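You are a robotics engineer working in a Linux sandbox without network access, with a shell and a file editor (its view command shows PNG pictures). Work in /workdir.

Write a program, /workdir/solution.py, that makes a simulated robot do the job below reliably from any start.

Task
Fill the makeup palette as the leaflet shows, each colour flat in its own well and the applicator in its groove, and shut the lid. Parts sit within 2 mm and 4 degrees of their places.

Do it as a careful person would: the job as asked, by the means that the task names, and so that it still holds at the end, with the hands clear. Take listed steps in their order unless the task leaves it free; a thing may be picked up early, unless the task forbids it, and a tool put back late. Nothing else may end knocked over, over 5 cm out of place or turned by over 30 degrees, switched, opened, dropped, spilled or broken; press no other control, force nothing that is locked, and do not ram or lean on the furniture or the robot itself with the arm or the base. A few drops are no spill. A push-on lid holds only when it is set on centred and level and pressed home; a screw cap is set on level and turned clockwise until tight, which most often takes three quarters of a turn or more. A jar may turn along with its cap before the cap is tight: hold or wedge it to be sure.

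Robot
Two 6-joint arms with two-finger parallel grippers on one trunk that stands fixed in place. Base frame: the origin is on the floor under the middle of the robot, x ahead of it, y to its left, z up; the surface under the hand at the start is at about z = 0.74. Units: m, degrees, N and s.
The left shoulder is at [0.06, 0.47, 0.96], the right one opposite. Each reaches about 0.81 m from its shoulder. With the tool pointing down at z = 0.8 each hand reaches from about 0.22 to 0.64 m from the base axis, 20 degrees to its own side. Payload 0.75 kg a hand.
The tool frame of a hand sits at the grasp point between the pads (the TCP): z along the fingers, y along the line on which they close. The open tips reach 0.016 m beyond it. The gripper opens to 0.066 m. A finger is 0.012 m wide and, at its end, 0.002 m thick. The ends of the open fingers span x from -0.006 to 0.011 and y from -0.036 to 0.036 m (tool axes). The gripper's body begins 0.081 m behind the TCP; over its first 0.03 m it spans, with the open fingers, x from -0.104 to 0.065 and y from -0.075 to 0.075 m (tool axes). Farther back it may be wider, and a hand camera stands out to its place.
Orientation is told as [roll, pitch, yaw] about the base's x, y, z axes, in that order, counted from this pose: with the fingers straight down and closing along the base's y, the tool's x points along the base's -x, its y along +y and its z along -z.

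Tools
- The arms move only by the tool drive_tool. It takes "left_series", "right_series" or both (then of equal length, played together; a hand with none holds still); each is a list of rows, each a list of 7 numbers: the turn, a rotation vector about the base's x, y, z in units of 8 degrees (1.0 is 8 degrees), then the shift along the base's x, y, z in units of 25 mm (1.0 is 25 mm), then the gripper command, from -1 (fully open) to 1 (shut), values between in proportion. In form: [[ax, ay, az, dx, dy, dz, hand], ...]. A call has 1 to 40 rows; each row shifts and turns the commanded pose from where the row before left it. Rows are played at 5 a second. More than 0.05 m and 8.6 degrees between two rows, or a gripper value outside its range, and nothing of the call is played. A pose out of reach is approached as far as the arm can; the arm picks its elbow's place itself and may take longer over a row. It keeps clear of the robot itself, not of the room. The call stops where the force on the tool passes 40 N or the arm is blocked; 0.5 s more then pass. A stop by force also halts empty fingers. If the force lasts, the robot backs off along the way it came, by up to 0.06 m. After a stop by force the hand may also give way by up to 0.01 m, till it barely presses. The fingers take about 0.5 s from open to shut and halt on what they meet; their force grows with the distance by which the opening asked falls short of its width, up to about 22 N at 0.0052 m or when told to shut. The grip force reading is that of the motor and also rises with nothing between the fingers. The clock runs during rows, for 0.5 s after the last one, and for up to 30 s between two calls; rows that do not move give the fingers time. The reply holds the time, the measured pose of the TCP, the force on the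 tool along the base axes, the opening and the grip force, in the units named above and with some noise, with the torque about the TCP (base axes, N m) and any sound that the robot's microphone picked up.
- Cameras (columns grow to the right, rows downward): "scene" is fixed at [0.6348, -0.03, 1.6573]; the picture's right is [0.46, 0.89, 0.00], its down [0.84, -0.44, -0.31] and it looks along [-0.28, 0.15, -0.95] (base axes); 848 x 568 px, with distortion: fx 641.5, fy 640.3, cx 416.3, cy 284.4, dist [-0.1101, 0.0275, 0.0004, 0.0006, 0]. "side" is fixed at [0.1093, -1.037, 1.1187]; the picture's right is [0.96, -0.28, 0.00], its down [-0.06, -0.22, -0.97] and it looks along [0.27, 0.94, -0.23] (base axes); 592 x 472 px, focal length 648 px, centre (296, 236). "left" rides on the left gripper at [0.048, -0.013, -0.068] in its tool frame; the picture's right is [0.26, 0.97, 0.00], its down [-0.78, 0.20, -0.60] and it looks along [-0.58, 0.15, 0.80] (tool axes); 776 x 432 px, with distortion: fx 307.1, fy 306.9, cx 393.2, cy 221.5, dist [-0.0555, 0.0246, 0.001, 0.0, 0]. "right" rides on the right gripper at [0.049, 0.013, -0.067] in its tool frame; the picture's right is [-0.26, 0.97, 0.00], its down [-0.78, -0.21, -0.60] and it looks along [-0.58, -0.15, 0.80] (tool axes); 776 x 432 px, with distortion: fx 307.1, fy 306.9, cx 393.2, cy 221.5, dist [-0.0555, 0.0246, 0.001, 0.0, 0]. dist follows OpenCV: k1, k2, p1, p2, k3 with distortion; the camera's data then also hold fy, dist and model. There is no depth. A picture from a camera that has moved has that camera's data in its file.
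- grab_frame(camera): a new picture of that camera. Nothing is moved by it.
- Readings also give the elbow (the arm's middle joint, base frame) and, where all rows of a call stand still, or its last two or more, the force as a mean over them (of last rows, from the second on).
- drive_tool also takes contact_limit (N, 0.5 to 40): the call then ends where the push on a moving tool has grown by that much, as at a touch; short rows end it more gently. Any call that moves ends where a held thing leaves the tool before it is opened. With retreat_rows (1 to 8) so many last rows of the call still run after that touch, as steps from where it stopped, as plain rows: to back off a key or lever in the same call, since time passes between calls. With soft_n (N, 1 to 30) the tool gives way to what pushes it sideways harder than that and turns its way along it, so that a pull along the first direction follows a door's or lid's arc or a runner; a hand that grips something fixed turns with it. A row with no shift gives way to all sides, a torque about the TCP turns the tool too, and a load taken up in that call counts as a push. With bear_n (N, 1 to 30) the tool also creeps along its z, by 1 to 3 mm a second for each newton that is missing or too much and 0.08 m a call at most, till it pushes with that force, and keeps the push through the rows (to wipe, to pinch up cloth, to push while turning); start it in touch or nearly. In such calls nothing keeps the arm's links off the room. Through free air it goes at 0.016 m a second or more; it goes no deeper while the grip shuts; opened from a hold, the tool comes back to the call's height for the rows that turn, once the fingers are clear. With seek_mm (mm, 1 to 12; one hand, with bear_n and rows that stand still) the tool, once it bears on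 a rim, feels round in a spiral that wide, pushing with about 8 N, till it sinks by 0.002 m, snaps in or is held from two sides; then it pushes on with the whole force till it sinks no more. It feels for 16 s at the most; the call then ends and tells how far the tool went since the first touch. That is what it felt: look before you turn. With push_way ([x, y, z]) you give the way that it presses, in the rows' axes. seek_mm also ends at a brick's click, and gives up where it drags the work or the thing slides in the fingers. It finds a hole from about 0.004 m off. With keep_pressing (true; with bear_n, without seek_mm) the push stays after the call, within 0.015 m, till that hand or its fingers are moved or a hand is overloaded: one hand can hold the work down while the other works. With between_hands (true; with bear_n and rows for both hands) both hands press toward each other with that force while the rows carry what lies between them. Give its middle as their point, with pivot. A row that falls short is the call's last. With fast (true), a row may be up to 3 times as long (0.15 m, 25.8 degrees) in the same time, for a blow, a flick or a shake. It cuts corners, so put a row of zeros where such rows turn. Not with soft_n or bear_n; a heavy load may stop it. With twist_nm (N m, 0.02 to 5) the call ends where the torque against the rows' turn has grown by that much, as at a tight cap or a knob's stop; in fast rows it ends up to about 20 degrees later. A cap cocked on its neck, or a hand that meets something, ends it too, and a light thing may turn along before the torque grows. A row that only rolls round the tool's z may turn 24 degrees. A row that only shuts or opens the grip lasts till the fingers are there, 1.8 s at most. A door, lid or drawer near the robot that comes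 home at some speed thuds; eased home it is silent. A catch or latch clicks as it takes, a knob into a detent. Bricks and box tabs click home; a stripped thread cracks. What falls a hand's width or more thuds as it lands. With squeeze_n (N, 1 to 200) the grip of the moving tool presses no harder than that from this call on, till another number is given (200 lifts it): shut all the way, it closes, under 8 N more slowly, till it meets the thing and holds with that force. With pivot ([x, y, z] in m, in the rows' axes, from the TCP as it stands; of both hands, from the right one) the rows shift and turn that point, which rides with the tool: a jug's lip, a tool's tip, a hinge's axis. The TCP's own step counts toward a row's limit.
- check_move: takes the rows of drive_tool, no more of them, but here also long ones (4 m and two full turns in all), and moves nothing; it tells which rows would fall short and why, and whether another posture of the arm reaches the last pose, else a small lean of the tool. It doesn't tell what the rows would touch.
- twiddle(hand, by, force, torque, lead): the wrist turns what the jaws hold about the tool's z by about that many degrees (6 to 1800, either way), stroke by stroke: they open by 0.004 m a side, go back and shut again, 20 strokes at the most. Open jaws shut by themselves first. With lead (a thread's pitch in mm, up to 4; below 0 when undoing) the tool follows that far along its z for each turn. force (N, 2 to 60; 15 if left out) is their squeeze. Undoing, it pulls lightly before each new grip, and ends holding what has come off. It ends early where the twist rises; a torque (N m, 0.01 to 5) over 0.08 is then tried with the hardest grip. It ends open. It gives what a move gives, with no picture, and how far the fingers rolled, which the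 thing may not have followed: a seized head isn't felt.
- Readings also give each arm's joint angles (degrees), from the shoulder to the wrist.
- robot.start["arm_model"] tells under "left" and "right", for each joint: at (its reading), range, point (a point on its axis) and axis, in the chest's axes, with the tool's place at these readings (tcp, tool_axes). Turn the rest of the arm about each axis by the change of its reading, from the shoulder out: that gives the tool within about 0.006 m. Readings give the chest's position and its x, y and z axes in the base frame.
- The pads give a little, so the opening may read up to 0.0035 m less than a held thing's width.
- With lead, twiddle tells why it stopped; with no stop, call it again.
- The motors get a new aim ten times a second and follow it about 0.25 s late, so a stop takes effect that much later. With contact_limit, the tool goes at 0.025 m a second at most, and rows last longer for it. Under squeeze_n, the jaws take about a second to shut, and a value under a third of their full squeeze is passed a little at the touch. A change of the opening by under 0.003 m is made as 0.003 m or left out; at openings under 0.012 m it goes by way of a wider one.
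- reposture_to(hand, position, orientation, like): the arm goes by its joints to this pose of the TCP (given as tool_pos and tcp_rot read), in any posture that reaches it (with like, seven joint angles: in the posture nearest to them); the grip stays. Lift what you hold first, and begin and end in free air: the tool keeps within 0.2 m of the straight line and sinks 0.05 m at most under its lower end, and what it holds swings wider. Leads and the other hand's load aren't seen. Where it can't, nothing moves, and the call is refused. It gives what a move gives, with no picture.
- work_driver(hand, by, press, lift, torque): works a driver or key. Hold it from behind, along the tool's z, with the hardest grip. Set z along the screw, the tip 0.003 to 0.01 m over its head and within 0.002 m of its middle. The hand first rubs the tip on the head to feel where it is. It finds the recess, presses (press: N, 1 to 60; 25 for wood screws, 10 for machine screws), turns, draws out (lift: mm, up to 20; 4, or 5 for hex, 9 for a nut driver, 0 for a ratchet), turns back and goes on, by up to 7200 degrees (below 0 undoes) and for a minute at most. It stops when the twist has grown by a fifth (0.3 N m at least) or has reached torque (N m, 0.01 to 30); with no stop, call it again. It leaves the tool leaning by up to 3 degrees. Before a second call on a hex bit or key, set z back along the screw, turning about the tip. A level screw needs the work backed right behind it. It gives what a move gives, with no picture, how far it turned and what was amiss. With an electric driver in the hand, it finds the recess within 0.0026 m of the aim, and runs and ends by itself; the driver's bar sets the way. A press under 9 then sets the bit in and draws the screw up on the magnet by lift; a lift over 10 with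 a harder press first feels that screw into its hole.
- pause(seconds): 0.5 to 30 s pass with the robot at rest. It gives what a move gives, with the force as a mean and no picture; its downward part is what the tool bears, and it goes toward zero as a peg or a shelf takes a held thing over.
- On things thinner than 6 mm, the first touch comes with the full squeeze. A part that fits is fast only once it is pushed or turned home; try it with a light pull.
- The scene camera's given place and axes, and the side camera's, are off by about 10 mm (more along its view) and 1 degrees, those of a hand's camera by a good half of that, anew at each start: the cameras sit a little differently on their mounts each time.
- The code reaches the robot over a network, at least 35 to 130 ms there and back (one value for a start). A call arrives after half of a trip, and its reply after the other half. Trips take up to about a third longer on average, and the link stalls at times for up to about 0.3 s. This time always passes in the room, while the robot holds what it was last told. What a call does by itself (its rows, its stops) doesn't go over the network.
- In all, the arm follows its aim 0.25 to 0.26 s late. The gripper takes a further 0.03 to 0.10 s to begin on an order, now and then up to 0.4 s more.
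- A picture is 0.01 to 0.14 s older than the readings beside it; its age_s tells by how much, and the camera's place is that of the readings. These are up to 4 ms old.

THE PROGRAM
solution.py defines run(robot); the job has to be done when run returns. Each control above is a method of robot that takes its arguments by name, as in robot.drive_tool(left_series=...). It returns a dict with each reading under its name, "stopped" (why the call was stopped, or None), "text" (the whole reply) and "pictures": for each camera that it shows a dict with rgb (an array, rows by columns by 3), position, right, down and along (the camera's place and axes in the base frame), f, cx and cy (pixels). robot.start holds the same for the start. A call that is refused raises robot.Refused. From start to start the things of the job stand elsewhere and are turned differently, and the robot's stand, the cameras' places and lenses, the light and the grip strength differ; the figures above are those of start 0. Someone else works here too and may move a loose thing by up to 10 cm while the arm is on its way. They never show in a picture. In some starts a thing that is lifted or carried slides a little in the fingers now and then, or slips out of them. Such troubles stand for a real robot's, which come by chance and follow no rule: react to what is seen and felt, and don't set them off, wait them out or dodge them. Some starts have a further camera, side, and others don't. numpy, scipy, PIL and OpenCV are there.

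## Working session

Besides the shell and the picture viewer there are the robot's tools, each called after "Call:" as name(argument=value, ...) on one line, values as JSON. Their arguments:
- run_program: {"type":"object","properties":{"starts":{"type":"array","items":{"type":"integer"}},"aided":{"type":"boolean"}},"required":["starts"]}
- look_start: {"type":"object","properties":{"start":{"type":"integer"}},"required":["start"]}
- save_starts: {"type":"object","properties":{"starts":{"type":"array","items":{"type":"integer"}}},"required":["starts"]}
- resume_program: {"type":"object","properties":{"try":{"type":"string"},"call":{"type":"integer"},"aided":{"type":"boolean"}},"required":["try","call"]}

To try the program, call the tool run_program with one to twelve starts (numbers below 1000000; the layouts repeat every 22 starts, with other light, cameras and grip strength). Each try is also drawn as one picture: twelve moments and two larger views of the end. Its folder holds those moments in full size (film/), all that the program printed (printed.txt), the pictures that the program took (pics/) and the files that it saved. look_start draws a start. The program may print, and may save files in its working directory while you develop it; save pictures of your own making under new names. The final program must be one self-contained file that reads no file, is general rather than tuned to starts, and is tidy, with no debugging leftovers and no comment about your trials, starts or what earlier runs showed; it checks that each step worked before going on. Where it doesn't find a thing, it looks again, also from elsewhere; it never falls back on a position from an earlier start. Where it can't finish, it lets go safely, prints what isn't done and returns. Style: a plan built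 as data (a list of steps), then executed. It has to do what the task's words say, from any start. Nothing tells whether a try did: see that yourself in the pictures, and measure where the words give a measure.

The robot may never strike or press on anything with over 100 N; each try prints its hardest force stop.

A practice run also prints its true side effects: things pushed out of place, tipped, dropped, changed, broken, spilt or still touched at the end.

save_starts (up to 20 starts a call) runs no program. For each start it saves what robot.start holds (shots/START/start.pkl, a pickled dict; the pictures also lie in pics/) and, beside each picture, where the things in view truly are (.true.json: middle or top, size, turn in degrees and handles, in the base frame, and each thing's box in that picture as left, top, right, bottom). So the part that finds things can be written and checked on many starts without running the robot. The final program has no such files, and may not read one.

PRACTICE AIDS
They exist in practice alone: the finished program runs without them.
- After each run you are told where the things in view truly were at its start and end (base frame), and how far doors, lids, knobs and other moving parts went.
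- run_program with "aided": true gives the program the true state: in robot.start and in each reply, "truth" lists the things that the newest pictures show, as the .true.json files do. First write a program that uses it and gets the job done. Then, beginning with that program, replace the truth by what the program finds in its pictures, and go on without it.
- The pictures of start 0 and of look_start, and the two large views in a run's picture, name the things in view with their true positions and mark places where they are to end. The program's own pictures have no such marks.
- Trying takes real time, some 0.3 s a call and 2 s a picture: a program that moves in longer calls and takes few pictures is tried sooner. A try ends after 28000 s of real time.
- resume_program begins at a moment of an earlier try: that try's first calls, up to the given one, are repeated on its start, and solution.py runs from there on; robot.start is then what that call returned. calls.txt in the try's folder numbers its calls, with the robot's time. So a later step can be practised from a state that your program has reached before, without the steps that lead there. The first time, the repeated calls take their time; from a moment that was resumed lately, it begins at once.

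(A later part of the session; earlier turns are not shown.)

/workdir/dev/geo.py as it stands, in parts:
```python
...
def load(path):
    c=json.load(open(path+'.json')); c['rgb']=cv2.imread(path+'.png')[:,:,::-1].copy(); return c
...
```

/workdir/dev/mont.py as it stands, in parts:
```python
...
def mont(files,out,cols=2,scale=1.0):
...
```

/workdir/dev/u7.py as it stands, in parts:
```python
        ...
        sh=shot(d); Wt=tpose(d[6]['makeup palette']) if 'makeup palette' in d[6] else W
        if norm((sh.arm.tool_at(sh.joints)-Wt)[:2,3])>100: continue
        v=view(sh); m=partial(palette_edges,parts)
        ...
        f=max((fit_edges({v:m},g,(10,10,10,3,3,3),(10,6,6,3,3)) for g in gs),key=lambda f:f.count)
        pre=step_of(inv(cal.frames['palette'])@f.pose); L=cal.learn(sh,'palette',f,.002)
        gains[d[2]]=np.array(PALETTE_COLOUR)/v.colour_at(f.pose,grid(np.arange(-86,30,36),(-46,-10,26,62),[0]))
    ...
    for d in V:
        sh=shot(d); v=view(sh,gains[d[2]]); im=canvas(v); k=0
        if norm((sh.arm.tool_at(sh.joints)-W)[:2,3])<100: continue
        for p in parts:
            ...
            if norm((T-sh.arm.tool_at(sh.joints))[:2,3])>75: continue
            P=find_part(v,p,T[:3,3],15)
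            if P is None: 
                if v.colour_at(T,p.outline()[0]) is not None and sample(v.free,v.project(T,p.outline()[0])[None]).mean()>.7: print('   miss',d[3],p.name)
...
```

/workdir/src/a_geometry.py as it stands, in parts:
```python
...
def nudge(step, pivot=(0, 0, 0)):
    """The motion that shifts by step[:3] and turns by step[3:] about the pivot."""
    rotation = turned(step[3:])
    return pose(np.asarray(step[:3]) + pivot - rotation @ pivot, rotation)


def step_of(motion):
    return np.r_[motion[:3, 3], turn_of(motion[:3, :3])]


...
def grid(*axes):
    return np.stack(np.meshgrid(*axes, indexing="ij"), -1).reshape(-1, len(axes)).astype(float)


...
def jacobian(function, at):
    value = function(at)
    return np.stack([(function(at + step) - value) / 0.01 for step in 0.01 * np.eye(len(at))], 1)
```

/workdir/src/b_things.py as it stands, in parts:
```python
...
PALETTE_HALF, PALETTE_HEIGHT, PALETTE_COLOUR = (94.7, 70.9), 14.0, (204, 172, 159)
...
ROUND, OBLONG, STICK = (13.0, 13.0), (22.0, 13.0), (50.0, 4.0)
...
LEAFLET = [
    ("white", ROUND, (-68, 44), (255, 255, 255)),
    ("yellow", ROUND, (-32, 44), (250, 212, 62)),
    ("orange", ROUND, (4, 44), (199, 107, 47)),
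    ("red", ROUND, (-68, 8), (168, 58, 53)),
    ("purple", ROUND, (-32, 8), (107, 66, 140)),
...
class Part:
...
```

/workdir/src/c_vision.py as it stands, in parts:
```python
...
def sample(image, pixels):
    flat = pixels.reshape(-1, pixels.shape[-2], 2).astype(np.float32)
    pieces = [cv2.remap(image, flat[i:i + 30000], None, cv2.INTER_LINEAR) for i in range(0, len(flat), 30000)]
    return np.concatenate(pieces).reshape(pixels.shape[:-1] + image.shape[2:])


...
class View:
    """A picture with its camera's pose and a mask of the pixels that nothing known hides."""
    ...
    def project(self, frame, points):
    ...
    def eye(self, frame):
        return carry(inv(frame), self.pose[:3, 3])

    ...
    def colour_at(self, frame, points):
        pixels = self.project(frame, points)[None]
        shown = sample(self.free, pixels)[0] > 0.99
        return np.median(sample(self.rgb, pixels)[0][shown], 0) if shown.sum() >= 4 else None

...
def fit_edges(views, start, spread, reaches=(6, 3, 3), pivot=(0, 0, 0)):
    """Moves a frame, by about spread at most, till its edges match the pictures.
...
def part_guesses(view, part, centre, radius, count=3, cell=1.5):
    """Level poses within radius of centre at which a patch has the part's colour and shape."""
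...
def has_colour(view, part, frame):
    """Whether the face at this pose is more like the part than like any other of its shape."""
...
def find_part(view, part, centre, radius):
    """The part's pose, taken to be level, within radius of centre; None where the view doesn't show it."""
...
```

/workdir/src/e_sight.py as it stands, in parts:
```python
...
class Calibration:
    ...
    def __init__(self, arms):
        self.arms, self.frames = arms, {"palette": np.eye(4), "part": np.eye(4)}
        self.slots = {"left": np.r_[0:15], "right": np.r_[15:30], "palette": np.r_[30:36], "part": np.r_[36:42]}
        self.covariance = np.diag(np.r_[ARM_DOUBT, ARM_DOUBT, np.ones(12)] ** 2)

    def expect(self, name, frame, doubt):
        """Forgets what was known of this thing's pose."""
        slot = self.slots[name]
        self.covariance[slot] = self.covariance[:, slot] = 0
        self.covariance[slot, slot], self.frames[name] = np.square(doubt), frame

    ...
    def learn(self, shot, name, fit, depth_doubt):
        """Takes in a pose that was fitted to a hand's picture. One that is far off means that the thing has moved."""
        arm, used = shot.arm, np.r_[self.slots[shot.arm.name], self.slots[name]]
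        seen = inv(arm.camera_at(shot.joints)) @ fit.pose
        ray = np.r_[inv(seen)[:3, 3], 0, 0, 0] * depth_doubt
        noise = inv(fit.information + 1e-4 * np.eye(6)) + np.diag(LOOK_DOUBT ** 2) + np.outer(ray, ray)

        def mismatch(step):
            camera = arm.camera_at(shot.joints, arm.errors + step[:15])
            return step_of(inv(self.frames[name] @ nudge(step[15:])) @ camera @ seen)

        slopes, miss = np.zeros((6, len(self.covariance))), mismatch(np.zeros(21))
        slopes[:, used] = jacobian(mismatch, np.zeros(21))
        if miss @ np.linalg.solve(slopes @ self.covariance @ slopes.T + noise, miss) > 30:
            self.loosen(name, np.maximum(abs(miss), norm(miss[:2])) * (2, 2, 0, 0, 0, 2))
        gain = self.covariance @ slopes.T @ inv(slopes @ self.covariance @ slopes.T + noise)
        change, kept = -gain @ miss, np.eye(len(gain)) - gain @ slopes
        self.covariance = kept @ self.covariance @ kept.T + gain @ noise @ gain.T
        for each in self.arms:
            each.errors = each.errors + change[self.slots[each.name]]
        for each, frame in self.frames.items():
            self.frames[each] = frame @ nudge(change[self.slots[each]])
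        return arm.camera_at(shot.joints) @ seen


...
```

```bash
cd /workdir; sed -i "s/if norm((sh.arm.tool_at(sh.joints)-Wt)\[:2,3\])>100: continue/if abs(sh.arm.tool_at(sh.joints)[1,3]-tpose(V[1][6]['makeup palette'])[1,3])>75: continue/; s/if norm((sh.arm.tool_at(sh.joints)-W)\[:2,3\])<100: continue/if abs(sh.arm.tool_at(sh.joints)[1,3]-tpose(V[1][6]['makeup palette'])[1,3])<75: continue/" dev/u7.py; python dev/u7.py | tail -62
```

```text
mount [np.float64(0.93), np.float64(0.58), np.float64(0.94), np.float64(0.94), np.float64(0.94), np.float64(0.94)] [3.01 0.35 0.08 0.29 0.17 0.05]
0.24592256546020508
mount [np.float64(0.92), np.float64(0.4), np.float64(0.92), np.float64(0.94), np.float64(0.92), np.float64(0.93)] [ 5.68  1.88  8.49 -0.34  0.32 -0.43]
0.24793076515197754
0 left -30 0       0.91 203 pre [ 0.76  2.34  1.08  1.17 -1.36 -0.39] post [-0.01 -0.02  0.1   0.01 -0.01 -0.  ] true [ 0.15 -7.57  0.81]
0 left -30 15      0.93 277 pre [ 0.06  0.02  0.54 -0.11 -0.19 -0.  ] post [-0.06 -0.03  0.16 -0.02 -0.01 -0.  ] true [-1.41 -7.43  0.29]
0 left -30 30      0.91 319 pre [-0.25 -0.33  0.08  0.03 -0.   -0.07] post [-0.1  -0.07  0.06  0.03 -0.01 -0.03] true [-1.04 -7.78  0.31]
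0 left 0 25        0.92 290 pre [ 0.23  0.41  0.33  0.14 -0.04  0.06] post [ 0.14  0.11  0.05  0.01 -0.02  0.04] true [-0.85 -7.02  0.28]
0 left -70 25      0.89 348 pre [-0.04  0.19  0.1   0.13 -0.03 -0.03] post [ 0.    0.03  0.01  0.04 -0.02 -0.04] true [-1.25 -7.    0.36]
0 left 165 -15     0.94 223 pre [-0.59  0.19 -0.02  0.26 -0.17  0.07] post [-0.46  0.08 -0.09  0.08 -0.14  0.05] true [-0.68 -8.39  0.29]
0 left 165 -30     0.92 241 pre [-0.72 -0.02 -0.2  -0.   -0.11  0.  ] post [-0.51 -0.02 -0.11  0.01 -0.11 -0.  ] true [-0.57 -8.15  0.21]
0 left 190 -25     0.91 235 pre [-0.72 -0.3  -0.07  0.13 -0.06 -0.  ] post [-0.58 -0.19 -0.    0.1  -0.05 -0.01] true [  1.14 -10.99  -0.16]
0 right 0 0        0.81 194 pre [-4.87 10.23 -1.92  2.69 -1.1   2.63] post [-0.31 -0.07  0.23  0.01  0.01  0.03] true [-2.66 -6.34  0.41]
0 right 0 25       0.83 232 pre [-0.68 -0.33  0.32  0.1  -0.01  0.17] post [-0.05 -0.03 -0.02  0.04 -0.05  0.02] true [-2.42 -6.85  0.31]
0 right 90 25      0.91 397 pre [-1.11  0.53 -0.02  0.04 -0.29 -0.07] post [-0.68  0.18 -0.23 -0.01 -0.13 -0.08] true [-2.13 -6.89  0.31]
0 right 40 30      0.9 328 pre [ 0.4  -0.28  0.4  -0.1  -0.09  0.02] post [ 0.28 -0.19  0.3  -0.07 -0.07  0.01] true [-2.22 -6.78  0.33]
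0 right 180 -25    0.93 299 pre [-1.35 -0.11 -0.13  0.06 -0.01  0.1 ] post [-0.89 -0.05 -0.31  0.05 -0.15  0.02] true [-2.32 -6.61  0.36]
0 right -90 -25    0.78 140 pre [ 0.02 -0.75 -0.11  0.53 -0.1  -0.16] post [-0.02 -0.55 -0.04  0.52 -0.06 -0.14] true [-2.51 -6.58  0.33]
   miss right 0 0 applicator
   miss right 0 25 applicator
   miss right -90 -25 applicator
mount [np.float64(0.92), np.float64(0.55), np.float64(0.92), np.float64(0.92), np.float64(0.9), np.float64(0.9)] [ 0.22  5.63  0.33 -1.11  0.08  0.66]
0.2636539936065674
mount [np.float64(0.93), np.float64(0.92), np.float64(0.93), np.float64(0.92), np.float64(0.93), np.float64(0.93)] [-6.89 -4.8  10.94  0.64  0.02 -0.41]
0.23840928077697754
12 left -30 0       0.92 241 pre [ 3.11  1.58  0.97  0.27 -2.76 -2.62] post [-0.07  0.    0.27  0.   -0.03  0.02] true [-4.34 -3.64 -0.58]
12 left -30 15      0.94 289 pre [-1.19  0.85  0.33  0.27  0.18  0.  ] post [-0.3   0.08  0.31  0.09 -0.04 -0.1 ] true [-6.08 -5.43  0.21]
12 left -30 30      0.83 302 pre [-29.28  64.34   0.61  -0.01   0.1   -4.16] post [ 4.29  2.13  0.27 -0.04 -0.    0.  ] true [-10.58  -9.95   0.24]
12 left 0 25        0.85 342 pre [ 5.3   3.09  0.57  0.27 -0.23 -0.11] post [-0.26 -0.63  0.23  0.14 -0.15 -0.12] true [-24.52  10.45   3.34]
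12 left -70 25      0.89 340 pre [-1.46 -1.15 -0.01 -0.22  0.32 -0.02] post [-0.46 -0.69  0.33 -0.12  0.1  -0.04] true [-22.95   9.27   3.09]
12 left 165 -15     0.92 78 pre [ 0.06 -0.59  0.04  0.2  -0.35 -0.04] post [-0.12 -0.27  0.15  0.29 -0.12  0.03] true [-24.06   9.75   2.95]
12 left 165 -30     0.79 154 pre [-0.15  0.25  0.78  0.5  -0.17 -0.02] post [-0.11  0.06  0.34  0.25 -0.09 -0.04] true [-24.86   9.34   2.91]
12 left 190 -25     0.86 215 pre [-0.15 -0.3  -0.13  0.28 -0.06  0.  ] post [-0.08 -0.18 -0.18  0.18 -0.05 -0.  ] true [-25.41   8.98   2.87]Traceback (most recent call last):
  File "/workdir/dev/u7.py", line 24, in <module>
    gains[d[2]]=np.array(PALETTE_COLOUR)/v.colour_at(f.pose,grid(np.arange(-86,30,36),(-46,-10,26,62),[0]))
                ~~~~~~~~~~~~~~~~~~~~~~~~^~~~~~~~~~~~~~~~~~~~~~~~~~~~~~~~~~~~~~~~~~~~~~~~~~~~~~~~~~~~~~~~~~~
TypeError: unsupported operand type(s) for /: 'int' and 'NoneType'
```

View /workdir/tmp/m.png

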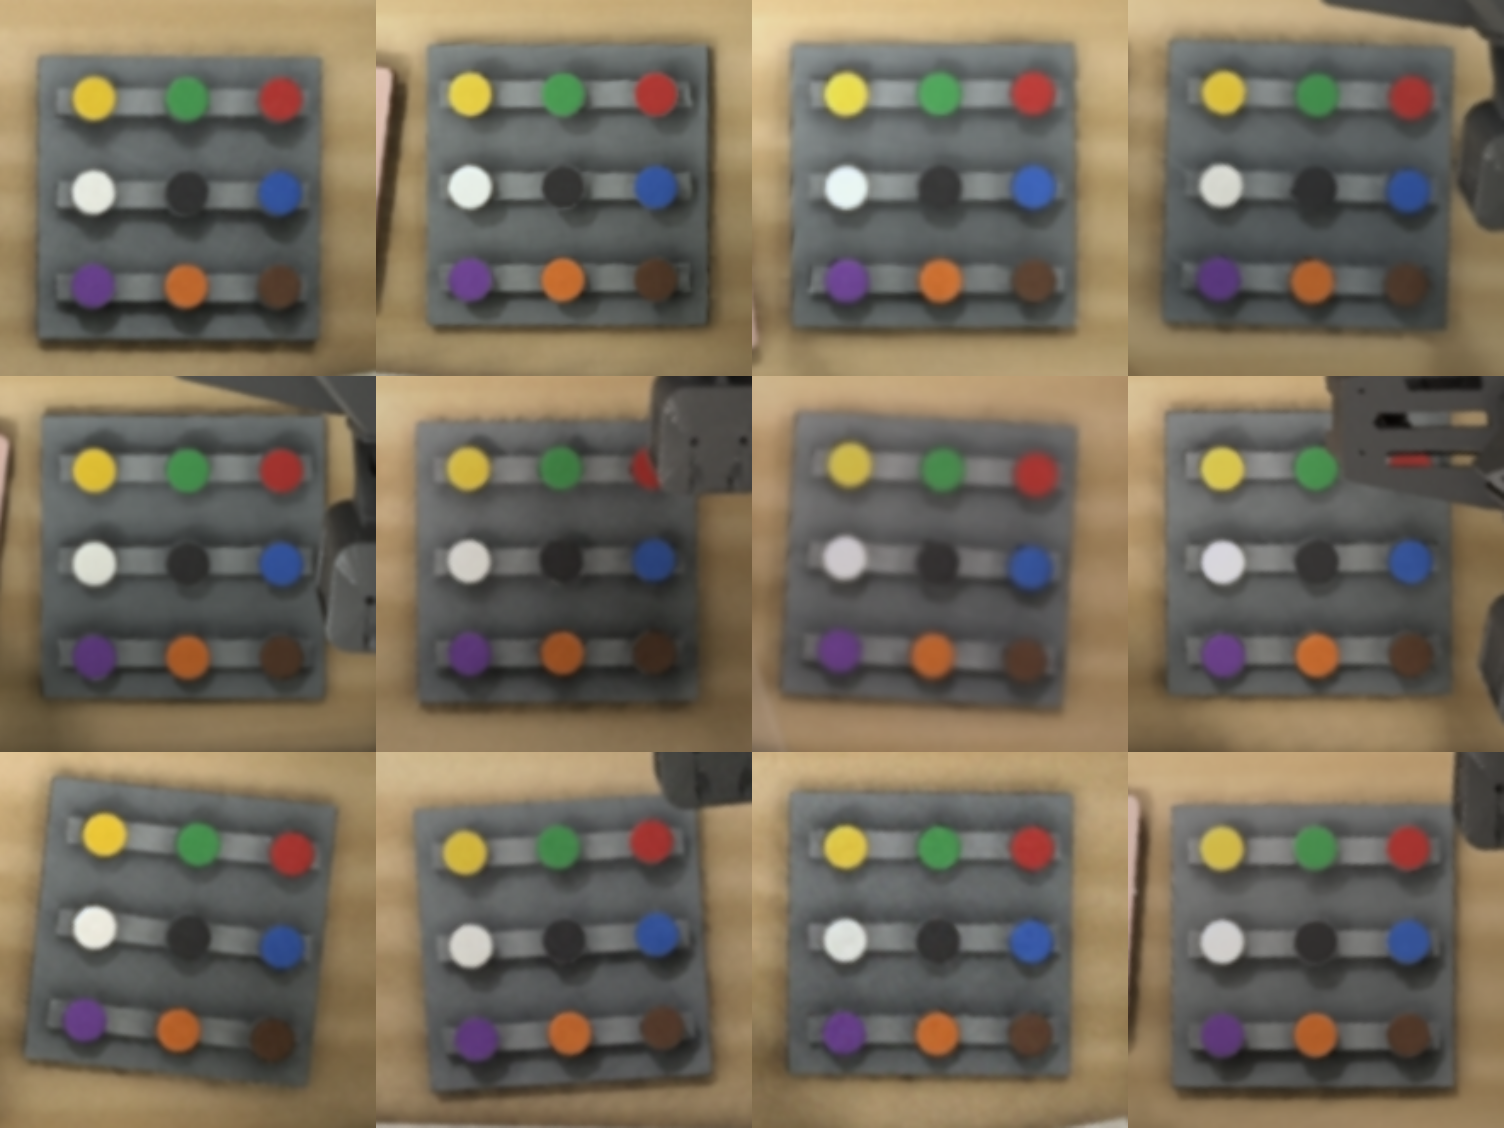

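```bash
cd /workdir; python - <<'E'
s=open('src/e_sight.py').read()
a=s.index("        slopes, miss = np.zeros((6, len"); b=s.index("        gain = self.covariance")
s=s[:a]+'''        def linearised():
            slopes = np.zeros((6, len(self.covariance)))
            slopes[:, used] = jacobian(mismatch, np.zeros(21))
            return slopes, mismatch(np.zeros(21))

        slopes, miss = linearised()
        if miss @ np.linalg.solve(slopes @ self.covariance @ slopes.T + noise, miss) > 40:
            print('moved', name, miss)
            self.expect(name, self.frames[name] @ nudge(miss * (1, 1, 0, 0, 0, 1)), self.doubts[name])
            slopes, miss = linearised()
'''+s[b:]
s=s.replace('''self.covariance[slot, slot], self.frames[name] = np.square(doubt), frame''','''self.covariance[slot, slot], self.frames[name], self.doubts[name] = np.square(doubt), frame, doubt''')
s=s.replace('''self.arms, self.frames = arms, {"palette": np.eye(4), "part": np.eye(4)}''','''self.arms, self.frames, self.doubts = arms, {}, {}''')
open('src/e_sight.py','w').write(s)
s=open('dev/u7.py').read()
s=s.replace("        pre=step_of","        if f.support<.6 or f.count<60: print('bad',d[3],f.support); continue\n        pre=step_of")
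s=s.replace("        gains[d[2]]=np","        if d[2] not in gains: gains[d[2]]=np").replace("gains[d[2]]); im","gains.get(d[2],np.ones(3))); im")
open('dev/u7.py','w').write(s)
E
python dev/u7.py | tail -58
```

```text
mount [np.float64(0.93), np.float64(0.58), np.float64(0.94), np.float64(0.94), np.float64(0.94), np.float64(0.94)] [3.01 0.35 0.08 0.29 0.17 0.05]
0.25961971282958984
mount [np.float64(0.92), np.float64(0.4), np.float64(0.92), np.float64(0.94), np.float64(0.92), np.float64(0.93)] [ 5.68  1.88  8.49 -0.34  0.32 -0.43]
0.24271416664123535
0 left -30 0       0.91 203 pre [ 0.76  2.34  1.08  1.17 -1.36 -0.39] post [-0.01 -0.02  0.1   0.01 -0.01 -0.  ] true [ 0.15 -7.57  0.81]
0 left -30 15      0.93 277 pre [ 0.06  0.02  0.54 -0.11 -0.19 -0.  ] post [-0.06 -0.03  0.16 -0.02 -0.01 -0.  ] true [-1.41 -7.43  0.29]
0 left -30 30      0.91 319 pre [-0.25 -0.33  0.08  0.03 -0.   -0.07] post [-0.1  -0.07  0.06  0.03 -0.01 -0.03] true [-1.04 -7.78  0.31]
0 left 0 25        0.92 290 pre [ 0.23  0.41  0.33  0.14 -0.04  0.06] post [ 0.14  0.11  0.05  0.01 -0.02  0.04] true [-0.85 -7.02  0.28]
0 left -70 25      0.89 348 pre [-0.04  0.19  0.1   0.13 -0.03 -0.03] post [ 0.    0.03  0.01  0.04 -0.02 -0.04] true [-1.25 -7.    0.36]
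0 left 165 -15     0.94 223 pre [-0.59  0.19 -0.02  0.26 -0.17  0.07] post [-0.46  0.08 -0.09  0.08 -0.14  0.05] true [-0.68 -8.39  0.29]
0 left 165 -30     0.92 241 pre [-0.72 -0.02 -0.2  -0.   -0.11  0.  ] post [-0.51 -0.02 -0.11  0.01 -0.11 -0.  ] true [-0.57 -8.15  0.21]
0 left 190 -25     0.91 235 pre [-0.72 -0.3  -0.07  0.13 -0.06 -0.  ] post [-0.58 -0.19 -0.    0.1  -0.05 -0.01] true [  1.14 -10.99  -0.16]
0 right 0 0        0.81 194 pre [-4.87 10.23 -1.92  2.69 -1.1   2.63] post [-0.31 -0.07  0.23  0.01  0.01  0.03] true [-2.66 -6.34  0.41]
0 right 0 25       0.83 232 pre [-0.68 -0.33  0.32  0.1  -0.01  0.17] post [-0.05 -0.03 -0.02  0.04 -0.05  0.02] true [-2.42 -6.85  0.31]
0 right 90 25      0.91 397 pre [-1.11  0.53 -0.02  0.04 -0.29 -0.07] post [-0.68  0.18 -0.23 -0.01 -0.13 -0.08] true [-2.13 -6.89  0.31]
0 right 40 30      0.9 328 pre [ 0.4  -0.28  0.4  -0.1  -0.09  0.02] post [ 0.28 -0.19  0.3  -0.07 -0.07  0.01] true [-2.22 -6.78  0.33]
0 right 180 -25    0.93 299 pre [-1.35 -0.11 -0.13  0.06 -0.01  0.1 ] post [-0.89 -0.05 -0.31  0.05 -0.15  0.02] true [-2.32 -6.61  0.36]
0 right -90 -25    0.78 140 pre [ 0.02 -0.75 -0.11  0.53 -0.1  -0.16] post [-0.02 -0.55 -0.04  0.52 -0.06 -0.14] true [-2.51 -6.58  0.33]
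   miss right 0 0 applicator
   miss right 0 25 applicator
   miss right -90 -25 applicator
mount [np.float64(0.92), np.float64(0.55), np.float64(0.92), np.float64(0.92), np.float64(0.9), np.float64(0.9)] [ 0.22  5.63  0.33 -1.11  0.08  0.66]
0.2874441146850586
mount [np.float64(0.93), np.float64(0.92), np.float64(0.93), np.float64(0.92), np.float64(0.93), np.float64(0.93)] [-6.89 -4.8  10.94  0.64  0.02 -0.41]
0.27173542976379395
12 left -30 0       0.92 241 pre [ 3.11  1.58  0.97  0.27 -2.76 -2.62] post [-0.07  0.    0.27  0.   -0.03  0.02] true [-4.34 -3.64 -0.58]
12 left -30 15      0.94 289 pre [-1.19  0.85  0.33  0.27  0.18  0.  ] post [-0.3   0.08  0.31  0.09 -0.04 -0.1 ] true [-6.08 -5.43  0.21]
moved palette [-29.28  64.34   0.61  -0.01   0.1   -4.16]
12 left -30 30      0.83 302 pre [-29.28  64.34   0.61  -0.01   0.1   -4.16] post [-0.01 -0.11  0.15 -0.03  0.01  0.  ] true [-6.2  -7.01  0.19]
12 left 0 25        0.86 349 pre [ 0.99  0.85  0.33  0.26 -0.26 -0.11] post [ 0.45  0.14  0.05  0.1  -0.1  -0.06] true [-5.87 -5.54  0.16]
12 left -70 25      0.9 343 pre [-1.41 -0.08  0.16 -0.02  0.4   0.21] post [-0.24 -0.32  0.16 -0.09  0.1   0.04] true [-6.76 -5.28  0.38]
12 left 165 -15     0.95 81 pre [-0.04  0.03  0.    0.23 -0.02  0.13] post [-0.01  0.01 -0.    0.19 -0.04  0.08] true [-6.57 -5.66  0.41]
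12 left 165 -30     0.79 153 pre [-0.07  0.29  0.58  0.4   0.05  0.05] post [-0.01  0.11  0.24  0.2   0.03  0.  ] true [-6.07 -7.15  0.34]
12 left 190 -25     0.86 214 pre [ 0.02 -0.04 -0.19  0.15  0.05  0.04] post [ 0.04  0.   -0.18  0.1   0.03  0.03] true [-5.74 -7.74  0.28]Traceback (most recent call last):
  File "/workdir/dev/u7.py", line 25, in <module>
    if d[2] not in gains: gains[d[2]]=np.array(PALETTE_COLOUR)/v.colour_at(f.pose,grid(np.arange(-86,30,36),(-46,-10,26,62),[0]))
                                      ~~~~~~~~~~~~~~~~~~~~~~~~^~~~~~~~~~~~~~~~~~~~~~~~~~~~~~~~~~~~~~~~~~~~~~~~~~~~~~~~~~~~~~~~~~~
TypeError: unsupported operand type(s) for /: 'int' and 'NoneType'
```

```bash
cd /workdir; python - <<'E'
s=open('dev/u7.py').read()
s=s.replace("if d[2] not in gains: gains[d[2]]=np.array(PALETTE_COLOUR)/v.colour_at(f.pose,grid(np.arange(-86,30,36),(-46,-10,26,62),[0]))","c=v.colour_at(f.pose,grid(np.arange(-86,30,36),(-46,-10,26,62),[0]))\n        if c is not None and d[2] not in gains: gains[d[2]]=np.array(PALETTE_COLOUR)/c")
open('dev/u7.py','w').write(s)
E
python dev/u7.py | tail -52
```

```text
0.2869248390197754
mount [np.float64(0.93), np.float64(0.92), np.float64(0.93), np.float64(0.92), np.float64(0.93), np.float64(0.93)] [-6.89 -4.8  10.94  0.64  0.02 -0.41]
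0.2304229736328125
12 left -30 0       0.92 241 pre [ 3.11  1.58  0.97  0.27 -2.76 -2.62] post [-0.07  0.    0.27  0.   -0.03  0.02] true [-4.34 -3.64 -0.58]
12 left -30 15      0.94 289 pre [-1.19  0.85  0.33  0.27  0.18  0.  ] post [-0.3   0.08  0.31  0.09 -0.04 -0.1 ] true [-6.08 -5.43  0.21]
moved palette [-29.28  64.34   0.61  -0.01   0.1   -4.16]
12 left -30 30      0.83 302 pre [-29.28  64.34   0.61  -0.01   0.1   -4.16] post [-0.01 -0.11  0.15 -0.03  0.01  0.  ] true [-6.2  -7.01  0.19]
12 left 0 25        0.86 349 pre [ 0.99  0.85  0.33  0.26 -0.26 -0.11] post [ 0.45  0.14  0.05  0.1  -0.1  -0.06] true [-5.87 -5.54  0.16]
12 left -70 25      0.9 343 pre [-1.41 -0.08  0.16 -0.02  0.4   0.21] post [-0.24 -0.32  0.16 -0.09  0.1   0.04] true [-6.76 -5.28  0.38]
12 left 165 -15     0.95 81 pre [-0.04  0.03  0.    0.23 -0.02  0.13] post [-0.01  0.01 -0.    0.19 -0.04  0.08] true [-6.57 -5.66  0.41]
12 left 165 -30     0.79 153 pre [-0.07  0.29  0.58  0.4   0.05  0.05] post [-0.01  0.11  0.24  0.2   0.03  0.  ] true [-6.07 -7.15  0.34]
12 left 190 -25     0.86 214 pre [ 0.02 -0.04 -0.19  0.15  0.05  0.04] post [ 0.04  0.   -0.18  0.1   0.03  0.03] true [-5.74 -7.74  0.28]
12 right 0 0        0.93 168 pre [ 3.64  9.09  3.09 -1.38  2.89 -4.28] post [ 0.31  0.04  0.1  -0.03  0.04 -0.03] true [-4.12 -8.96  0.06]
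12 right 0 25       0.83 236 pre [ 0.76 -1.62 -0.29 -0.19  0.44  0.41] post [ 0.1  -0.02  0.03  0.01  0.16  0.11] true [-4.44 -8.41  0.23]
12 right 90 25      0.88 302 pre [ 1.32  2.77  1.51  0.64  0.29 -0.06] post [ 0.4   0.25 -0.03 -0.06  0.01  0.15] true [-2.6  -9.53  0.2 ]
12 right 40 30      0.83 382 pre [ 1.19  0.44  0.36 -0.04 -0.07  0.09] post [ 0.76  0.1   0.38 -0.02 -0.05  0.09] true [-2.5  -9.34  0.24]
12 right 180 -25    0.95 234 pre [-0.96  0.42  1.56  0.23 -0.11 -0.1 ] post [-0.4   0.12  0.51 -0.02 -0.29 -0.13] true [-2.79 -8.97  0.24]
12 right -90 -25    0.9 140 pre [-0.5  -1.39  0.9  -0.11  0.04  0.03] post [-0.22 -0.92  0.78 -0.04 -0.   -0.01] true [-2.88 -9.04  0.19]
   miss right 0 0 applicator
   miss right 90 25 applicator
   miss right -90 -25 applicator
mount [np.float64(0.6), np.float64(0.92), np.float64(0.91), np.float64(0.93), np.float64(0.93), np.float64(0.91)] [-0.12  0.83  5.92  0.01 -0.17  0.73]
0.246870756149292
mount [np.float64(0.92), np.float64(0.89), np.float64(0.92), np.float64(0.91), np.float64(0.91), np.float64(0.92)] [ 1.9   3.49  6.09 -0.05 -0.53  0.4 ]
0.23331165313720703
21 left -30 0       0.92 230 pre [ 3.83  3.65  1.06  2.48 -0.47 -3.27] post [ 0.15 -0.19  0.17  0.01 -0.02 -0.03] true [ 3.33 -7.21 -0.28]
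21 left -30 15      0.94 270 pre [-0.4  -0.94  0.07  0.07 -0.19 -0.22] post [-0.03 -0.08 -0.01  0.04 -0.06 -0.04] true [ 4.79 -7.97 -0.61]
21 left -30 30      0.91 333 pre [0.33 0.34 0.07 0.19 0.07 0.1 ] post [ 0.09  0.02  0.04  0.08 -0.    0.05] true [ 5.66 -9.25 -0.54]
21 left 0 25        0.96 324 pre [ 0.42 -0.42 -0.08 -0.06  0.01  0.08] post [ 0.26 -0.2   0.05  0.03  0.03  0.06] true [ 5.45 -9.99 -0.44]
21 left -70 25      0.94 377 pre [ 0.24  0.17  0.05  0.06 -0.04 -0.07] post [ 0.15  0.08 -0.02  0.03 -0.01 -0.05] true [  5.89 -10.84  -0.49]
21 left 165 -15     0.96 226 pre [-0.15 -0.11 -0.56  0.   -0.08  0.01] post [-0.1  -0.08 -0.45  0.03 -0.09  0.01] true [  6.09 -11.32  -0.56]
21 left 165 -30     0.92 263 pre [ 0.29 -0.12  0.22  0.01 -0.15 -0.  ] post [ 0.16 -0.07  0.11  0.01 -0.05  0.03] true [  6.57 -12.12  -0.74]
21 left 190 -25     0.88 238 pre [ 0.04 -0.27 -0.12  0.01  0.03  0.01] post [ 0.05 -0.2  -0.08  0.02  0.02  0.01] true [  7.16 -13.06  -0.83]
21 right 0 0        0.82 227 pre [-8.35  9.89  2.   -1.69  2.05  0.82] post [-0.22  0.1   0.27  0.01  0.04  0.01] true [ 1.36 -5.39  0.05]
21 right 0 25       0.9 299 pre [ 0.02  0.5   0.55  0.1  -0.06 -0.1 ] post [ 0.07 -0.07  0.17 -0.01 -0.01 -0.01] true [ 1.59 -5.72  0.01]
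21 right 90 25      0.89 380 pre [-0.97  0.12  0.89 -0.04  0.39 -0.24] post [-0.4  -0.05  0.12 -0.01 -0.02 -0.13] true [ 1.67 -5.61  0.03]
21 right 40 30      0.9 365 pre [ 0.36 -0.56  0.2  -0.14 -0.02  0.05] post [ 0.24 -0.32  0.16 -0.09 -0.03  0.02] true [ 1.24 -5.11  0.08]
21 right 180 -25    0.91 281 pre [ 0.03 -1.19 -1.39 -0.07 -0.08  0.06] post [-0.11 -0.62 -0.9   0.13  0.02  0.04] true [ 1.45 -5.24  0.07]
21 right -90 -25    0.77 116 pre [ 0.26 -0.76 -0.4   0.11  0.1   0.04] post [ 0.19 -0.46 -0.25  0.17  0.12  0.01] true [ 1.22 -5.19  0.06]
   miss right 0 0 applicator
   miss right 0 25 applicator
white        12 inset 0.19 0.27 xy [-6.95  1.81] [1.79 1.37] support 0.94 0.88 yaw 83.47
yellow       4 inset 0.67 0.09 xy [-9.13  1.15] [0.13 0.16] support 0.93 0.89 yaw 0.0
orange       19 inset 0.81 0.12 xy [-7.48  1.53] [1.6  1.38] support 0.92 0.82 yaw 54.66
red          5 inset 0.71 0.06 xy [-6.73  0.95] [1.98 1.57] support 0.94 0.84 yaw 2.4
blue         14 inset 0.73 0.04 xy [-7.83  0.94] [1.77 1.2 ] support 0.95 0.88 yaw 45.73
green        12 inset 0.81 0.1 xy [-6.56  0.92] [1.87 1.54] support 0.95 0.9 yaw 49.36
black        20 inset 0.79 0.03 xy [-7.29  1.27] [1.95 1.36] support 0.97 0.92 yaw 63.57
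highlighter  15 inset 0.41 0.07 xy [-5.99  1.65] [1.54 1.45] support 0.85 0.61 yaw 0.18
blusher      9 inset 0.5 0.09 xy [-5.37  1.73] [1.3  1.63] support 0.89 0.84 yaw 0.2
bronzer      14 inset 0.55 0.12 xy [-6.01  1.94] [1.38 1.46] support 0.87 0.67 yaw 0.18
applicator   4 inset -0.17 0.46 xy [-4.2  0.5] [3.52 3.37] support 0.59 0.57 yaw 0.45
```

View /workdir/tmp/m.png

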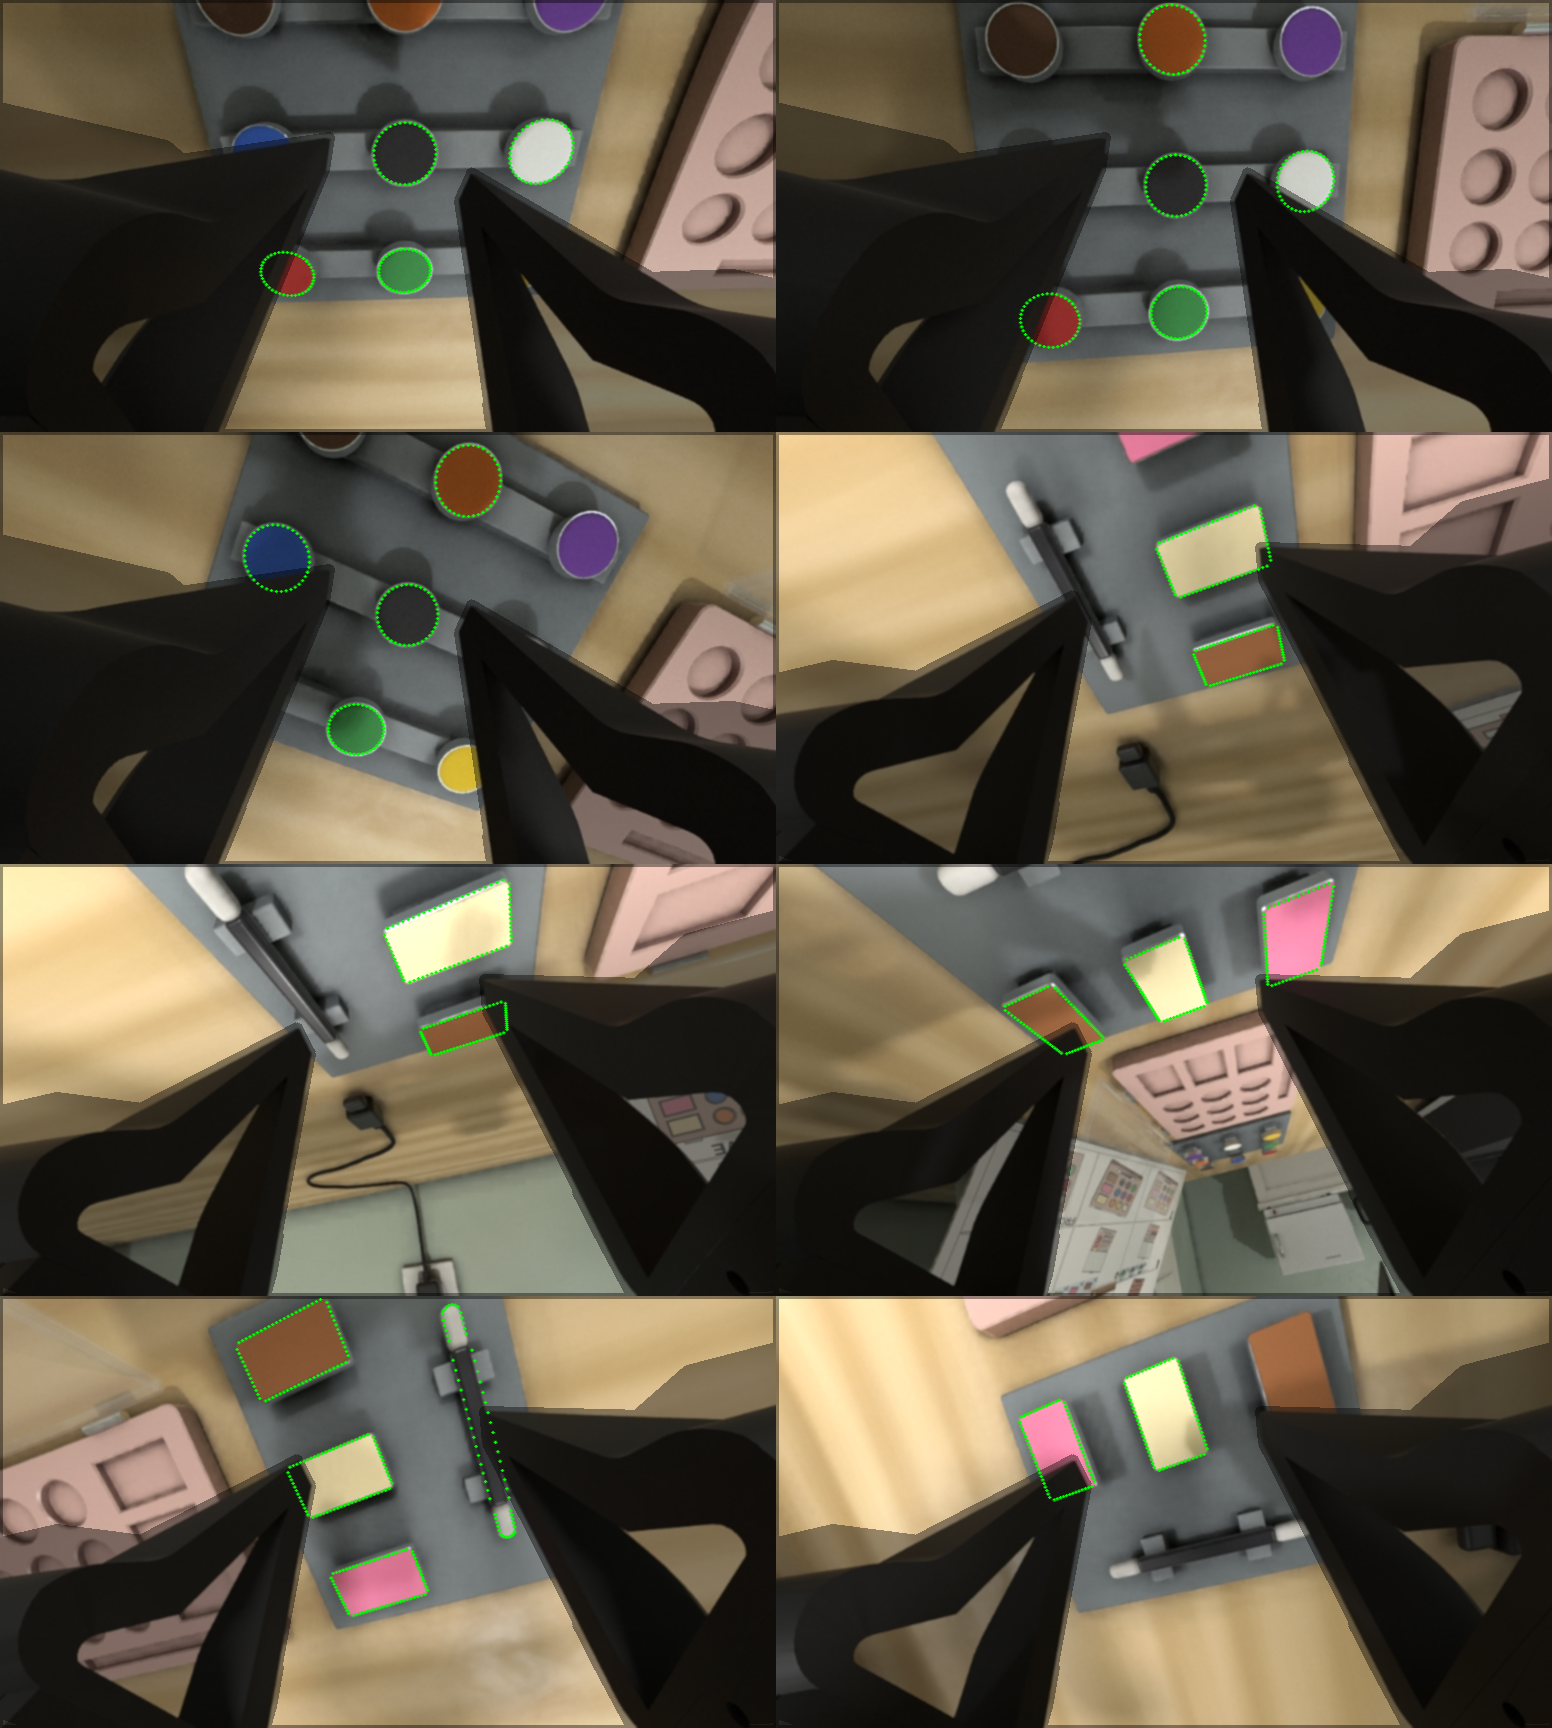

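```bash
cd /workdir; python - <<'E'
s=open('dev/u7.py').read()
s=s.replace("            P=find_part(v,p,T[:3,3],15)\n","            if p.half==STICK: AV.append((v,T,s,d[3],cal.frames['palette']@inv(W)))\n            P=find_part(v,p,T[:3,3],15)\n").replace("rec=[];","rec=[]; AV=[];")
s+="pickle.dump([(v.__dict__,T,s,t,C) for v,T,s,t,C in AV],open('tmp/av.pkl','wb'))\n"
open('dev/u7.py','w').write(s)
E
python dev/u7.py >/dev/null; cat > dev/u8.py <<'E'
exec(open('/workdir/dev/lib.py').read())
p=Part(*LEAFLET[-1]); ims=[]
for d,T,s,tag,C in pickle.load(open('tmp/av.pkl','rb')):
    v=View.__new__(View); v.__dict__=d; T=C@T
    gs=part_guesses(v,p,T[:3,3],15)
    f=fit_edges({v:partial(part_edges,p)},T,(15,15,12,.3,.3,8),(10,6,3,3))
    print(s,tag,[step_of(inv(T)@g)[[0,1,5]] for g in gs],step_of(inv(T)@f.pose),round(f.support,2),f.count,has_colour(v,p,f.pose))
    pts=grid(np.arange(-14,14,.125),np.arange(-60,60,.125),[-3.5])[:,[1,0,2]].reshape(224,960,3)
    im=sample(v.rgb,v.project(f.pose,pts)); im=(255*np.clip(im[:,:,::-1]/255,0,1)**.6).astype(np.uint8).copy()
    for y in (-4,4): im[int((y+14)*8),::8]=(0,255,0)
    for x in (-50,-35,35,50): im[::8,int((x+60)*8)]=(0,255,0)
    ims.append(im)
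mont(ims,'tmp/m.png',2,.8)
E
python dev/u8.py
```

```text
0 right 0 0 [array([-1.99,  1.01, -0.33]), array([-13.99,   2.58,  15.67]), array([ 7.07, 12.96, 27.67])] [-0.36 -0.75 -0.33 -0.02 -0.03 -0.16] 0.49 29 True
0 right 0 25 [array([-3.49,  2.52, -0.33]), array([  4.07,  12.98, 159.67]), array([ 13.02,   3.93, 167.67])] [ 2.52 -1.05 -2.5  -0.    0.02 -0.96] 0.48 30 True
0 right 90 25 [array([  2.58,  14.49, 155.67])] [-5.39 -2.15  9.25 -0.   -0.   -0.69] 0.64 9 False
0 right 180 -25 [array([-0.49,  2.5 , -0.33]), array([-12.48,   4.07,  -0.33]), array([11.52,  3.93, -0.33])] [-0.52  0.01 -0.19 -0.08  0.01 -0.23] 0.66 37 True
0 right -90 -25 [array([-1.99,  1.01, -0.33]), array([ -2.08, -13.99,  -0.33]), array([13.01,  2.43,  3.67])] [-4.65 -1.71 -7.26 -0.03  0.01  0.25] 0.61 38 True
12 right 0 0 [array([-0.5 ,  1.  , -0.19]), array([-12.5 ,  -0.46, 175.81]), array([ 8.54, 11.47, 31.81])] [ 1.19 -0.51 -0.28 -0.01 -0.01 -0.8 ] 0.58 38 True
12 right 0 25 [array([-2.  ,  1.01, -0.19]), array([ 11.51,   3.96, 167.81]), array([ -9.54, -10.97,  -0.19])] [ 1.63 -0.59 -0.96 -0.    0.02  1.41] 0.42 28 True
12 right 90 25 [array([ -0.5 ,   1.  , 171.81]), array([ 14.49,  -3.55, 167.81]), array([-14.  ,   1.05, 167.81])] [-0.69 -3.2   3.77  0.01  0.    1.46] 0.61 22 True
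12 right 180 -25 [array([ 2.51,  2.49, -0.19]), array([-13.99,   4.05,  11.81]), array([  0.97,  -9.5 , 171.81])] [ 1.94  0.57 -0.02 -0.02 -0.01  0.42] 0.63 29 True
12 right -90 -25 [array([-3.5 ,  1.01, -0.19]), array([10.  ,  0.97, -0.19]), array([ -3.54, -12.49,  -0.19])] [ -5.64  -7.06 -15.5   -0.02  -0.     1.07] 0.6 36 True
21 right 0 0 [array([ 1.  ,  2.5 , -0.06]), array([-11.  ,   2.51,  -0.06]), array([ -4.99,  13.01, 163.94])] [ 2.01 -0.23 -0.78 -0.01 -0.03  0.23] 0.54 32 True
21 right 0 25 [array([ 1.01,  5.5 , -0.06]), array([ 13.01,   6.99, 171.94]), array([-10.99,   5.51,  -0.06])] [ 5.15 -5.31 -9.96 -0.03 -0.01  1.19] 0.71 37 True
21 right 90 25 [array([  2.51,   8.5 , 163.94]), array([ -9.49,  11.51, 167.94]), array([ 14.5 ,   2.48, 163.94])] [-4.75 -3.85 10.02  0.01 -0.01  2.68] 0.75 15 True
21 right 180 -25 [array([ 1.  ,  2.5 , -0.06]), array([14.5 ,  0.98, 19.94]), array([  9.99, -11.01,  67.94])] [ 0.85  0.69 -1.38 -0.02 -0.01  0.13] 0.52 21 True
21 right -90 -25 [array([-2.  ,  1.  , -0.06]), array([11.5 ,  2.49, -0.06]), array([ -2.01, -12.5 ,  -0.06])] [-1.26 -1.25 -6.37 -0.01 -0.    1.02] 0.62 36 True
```

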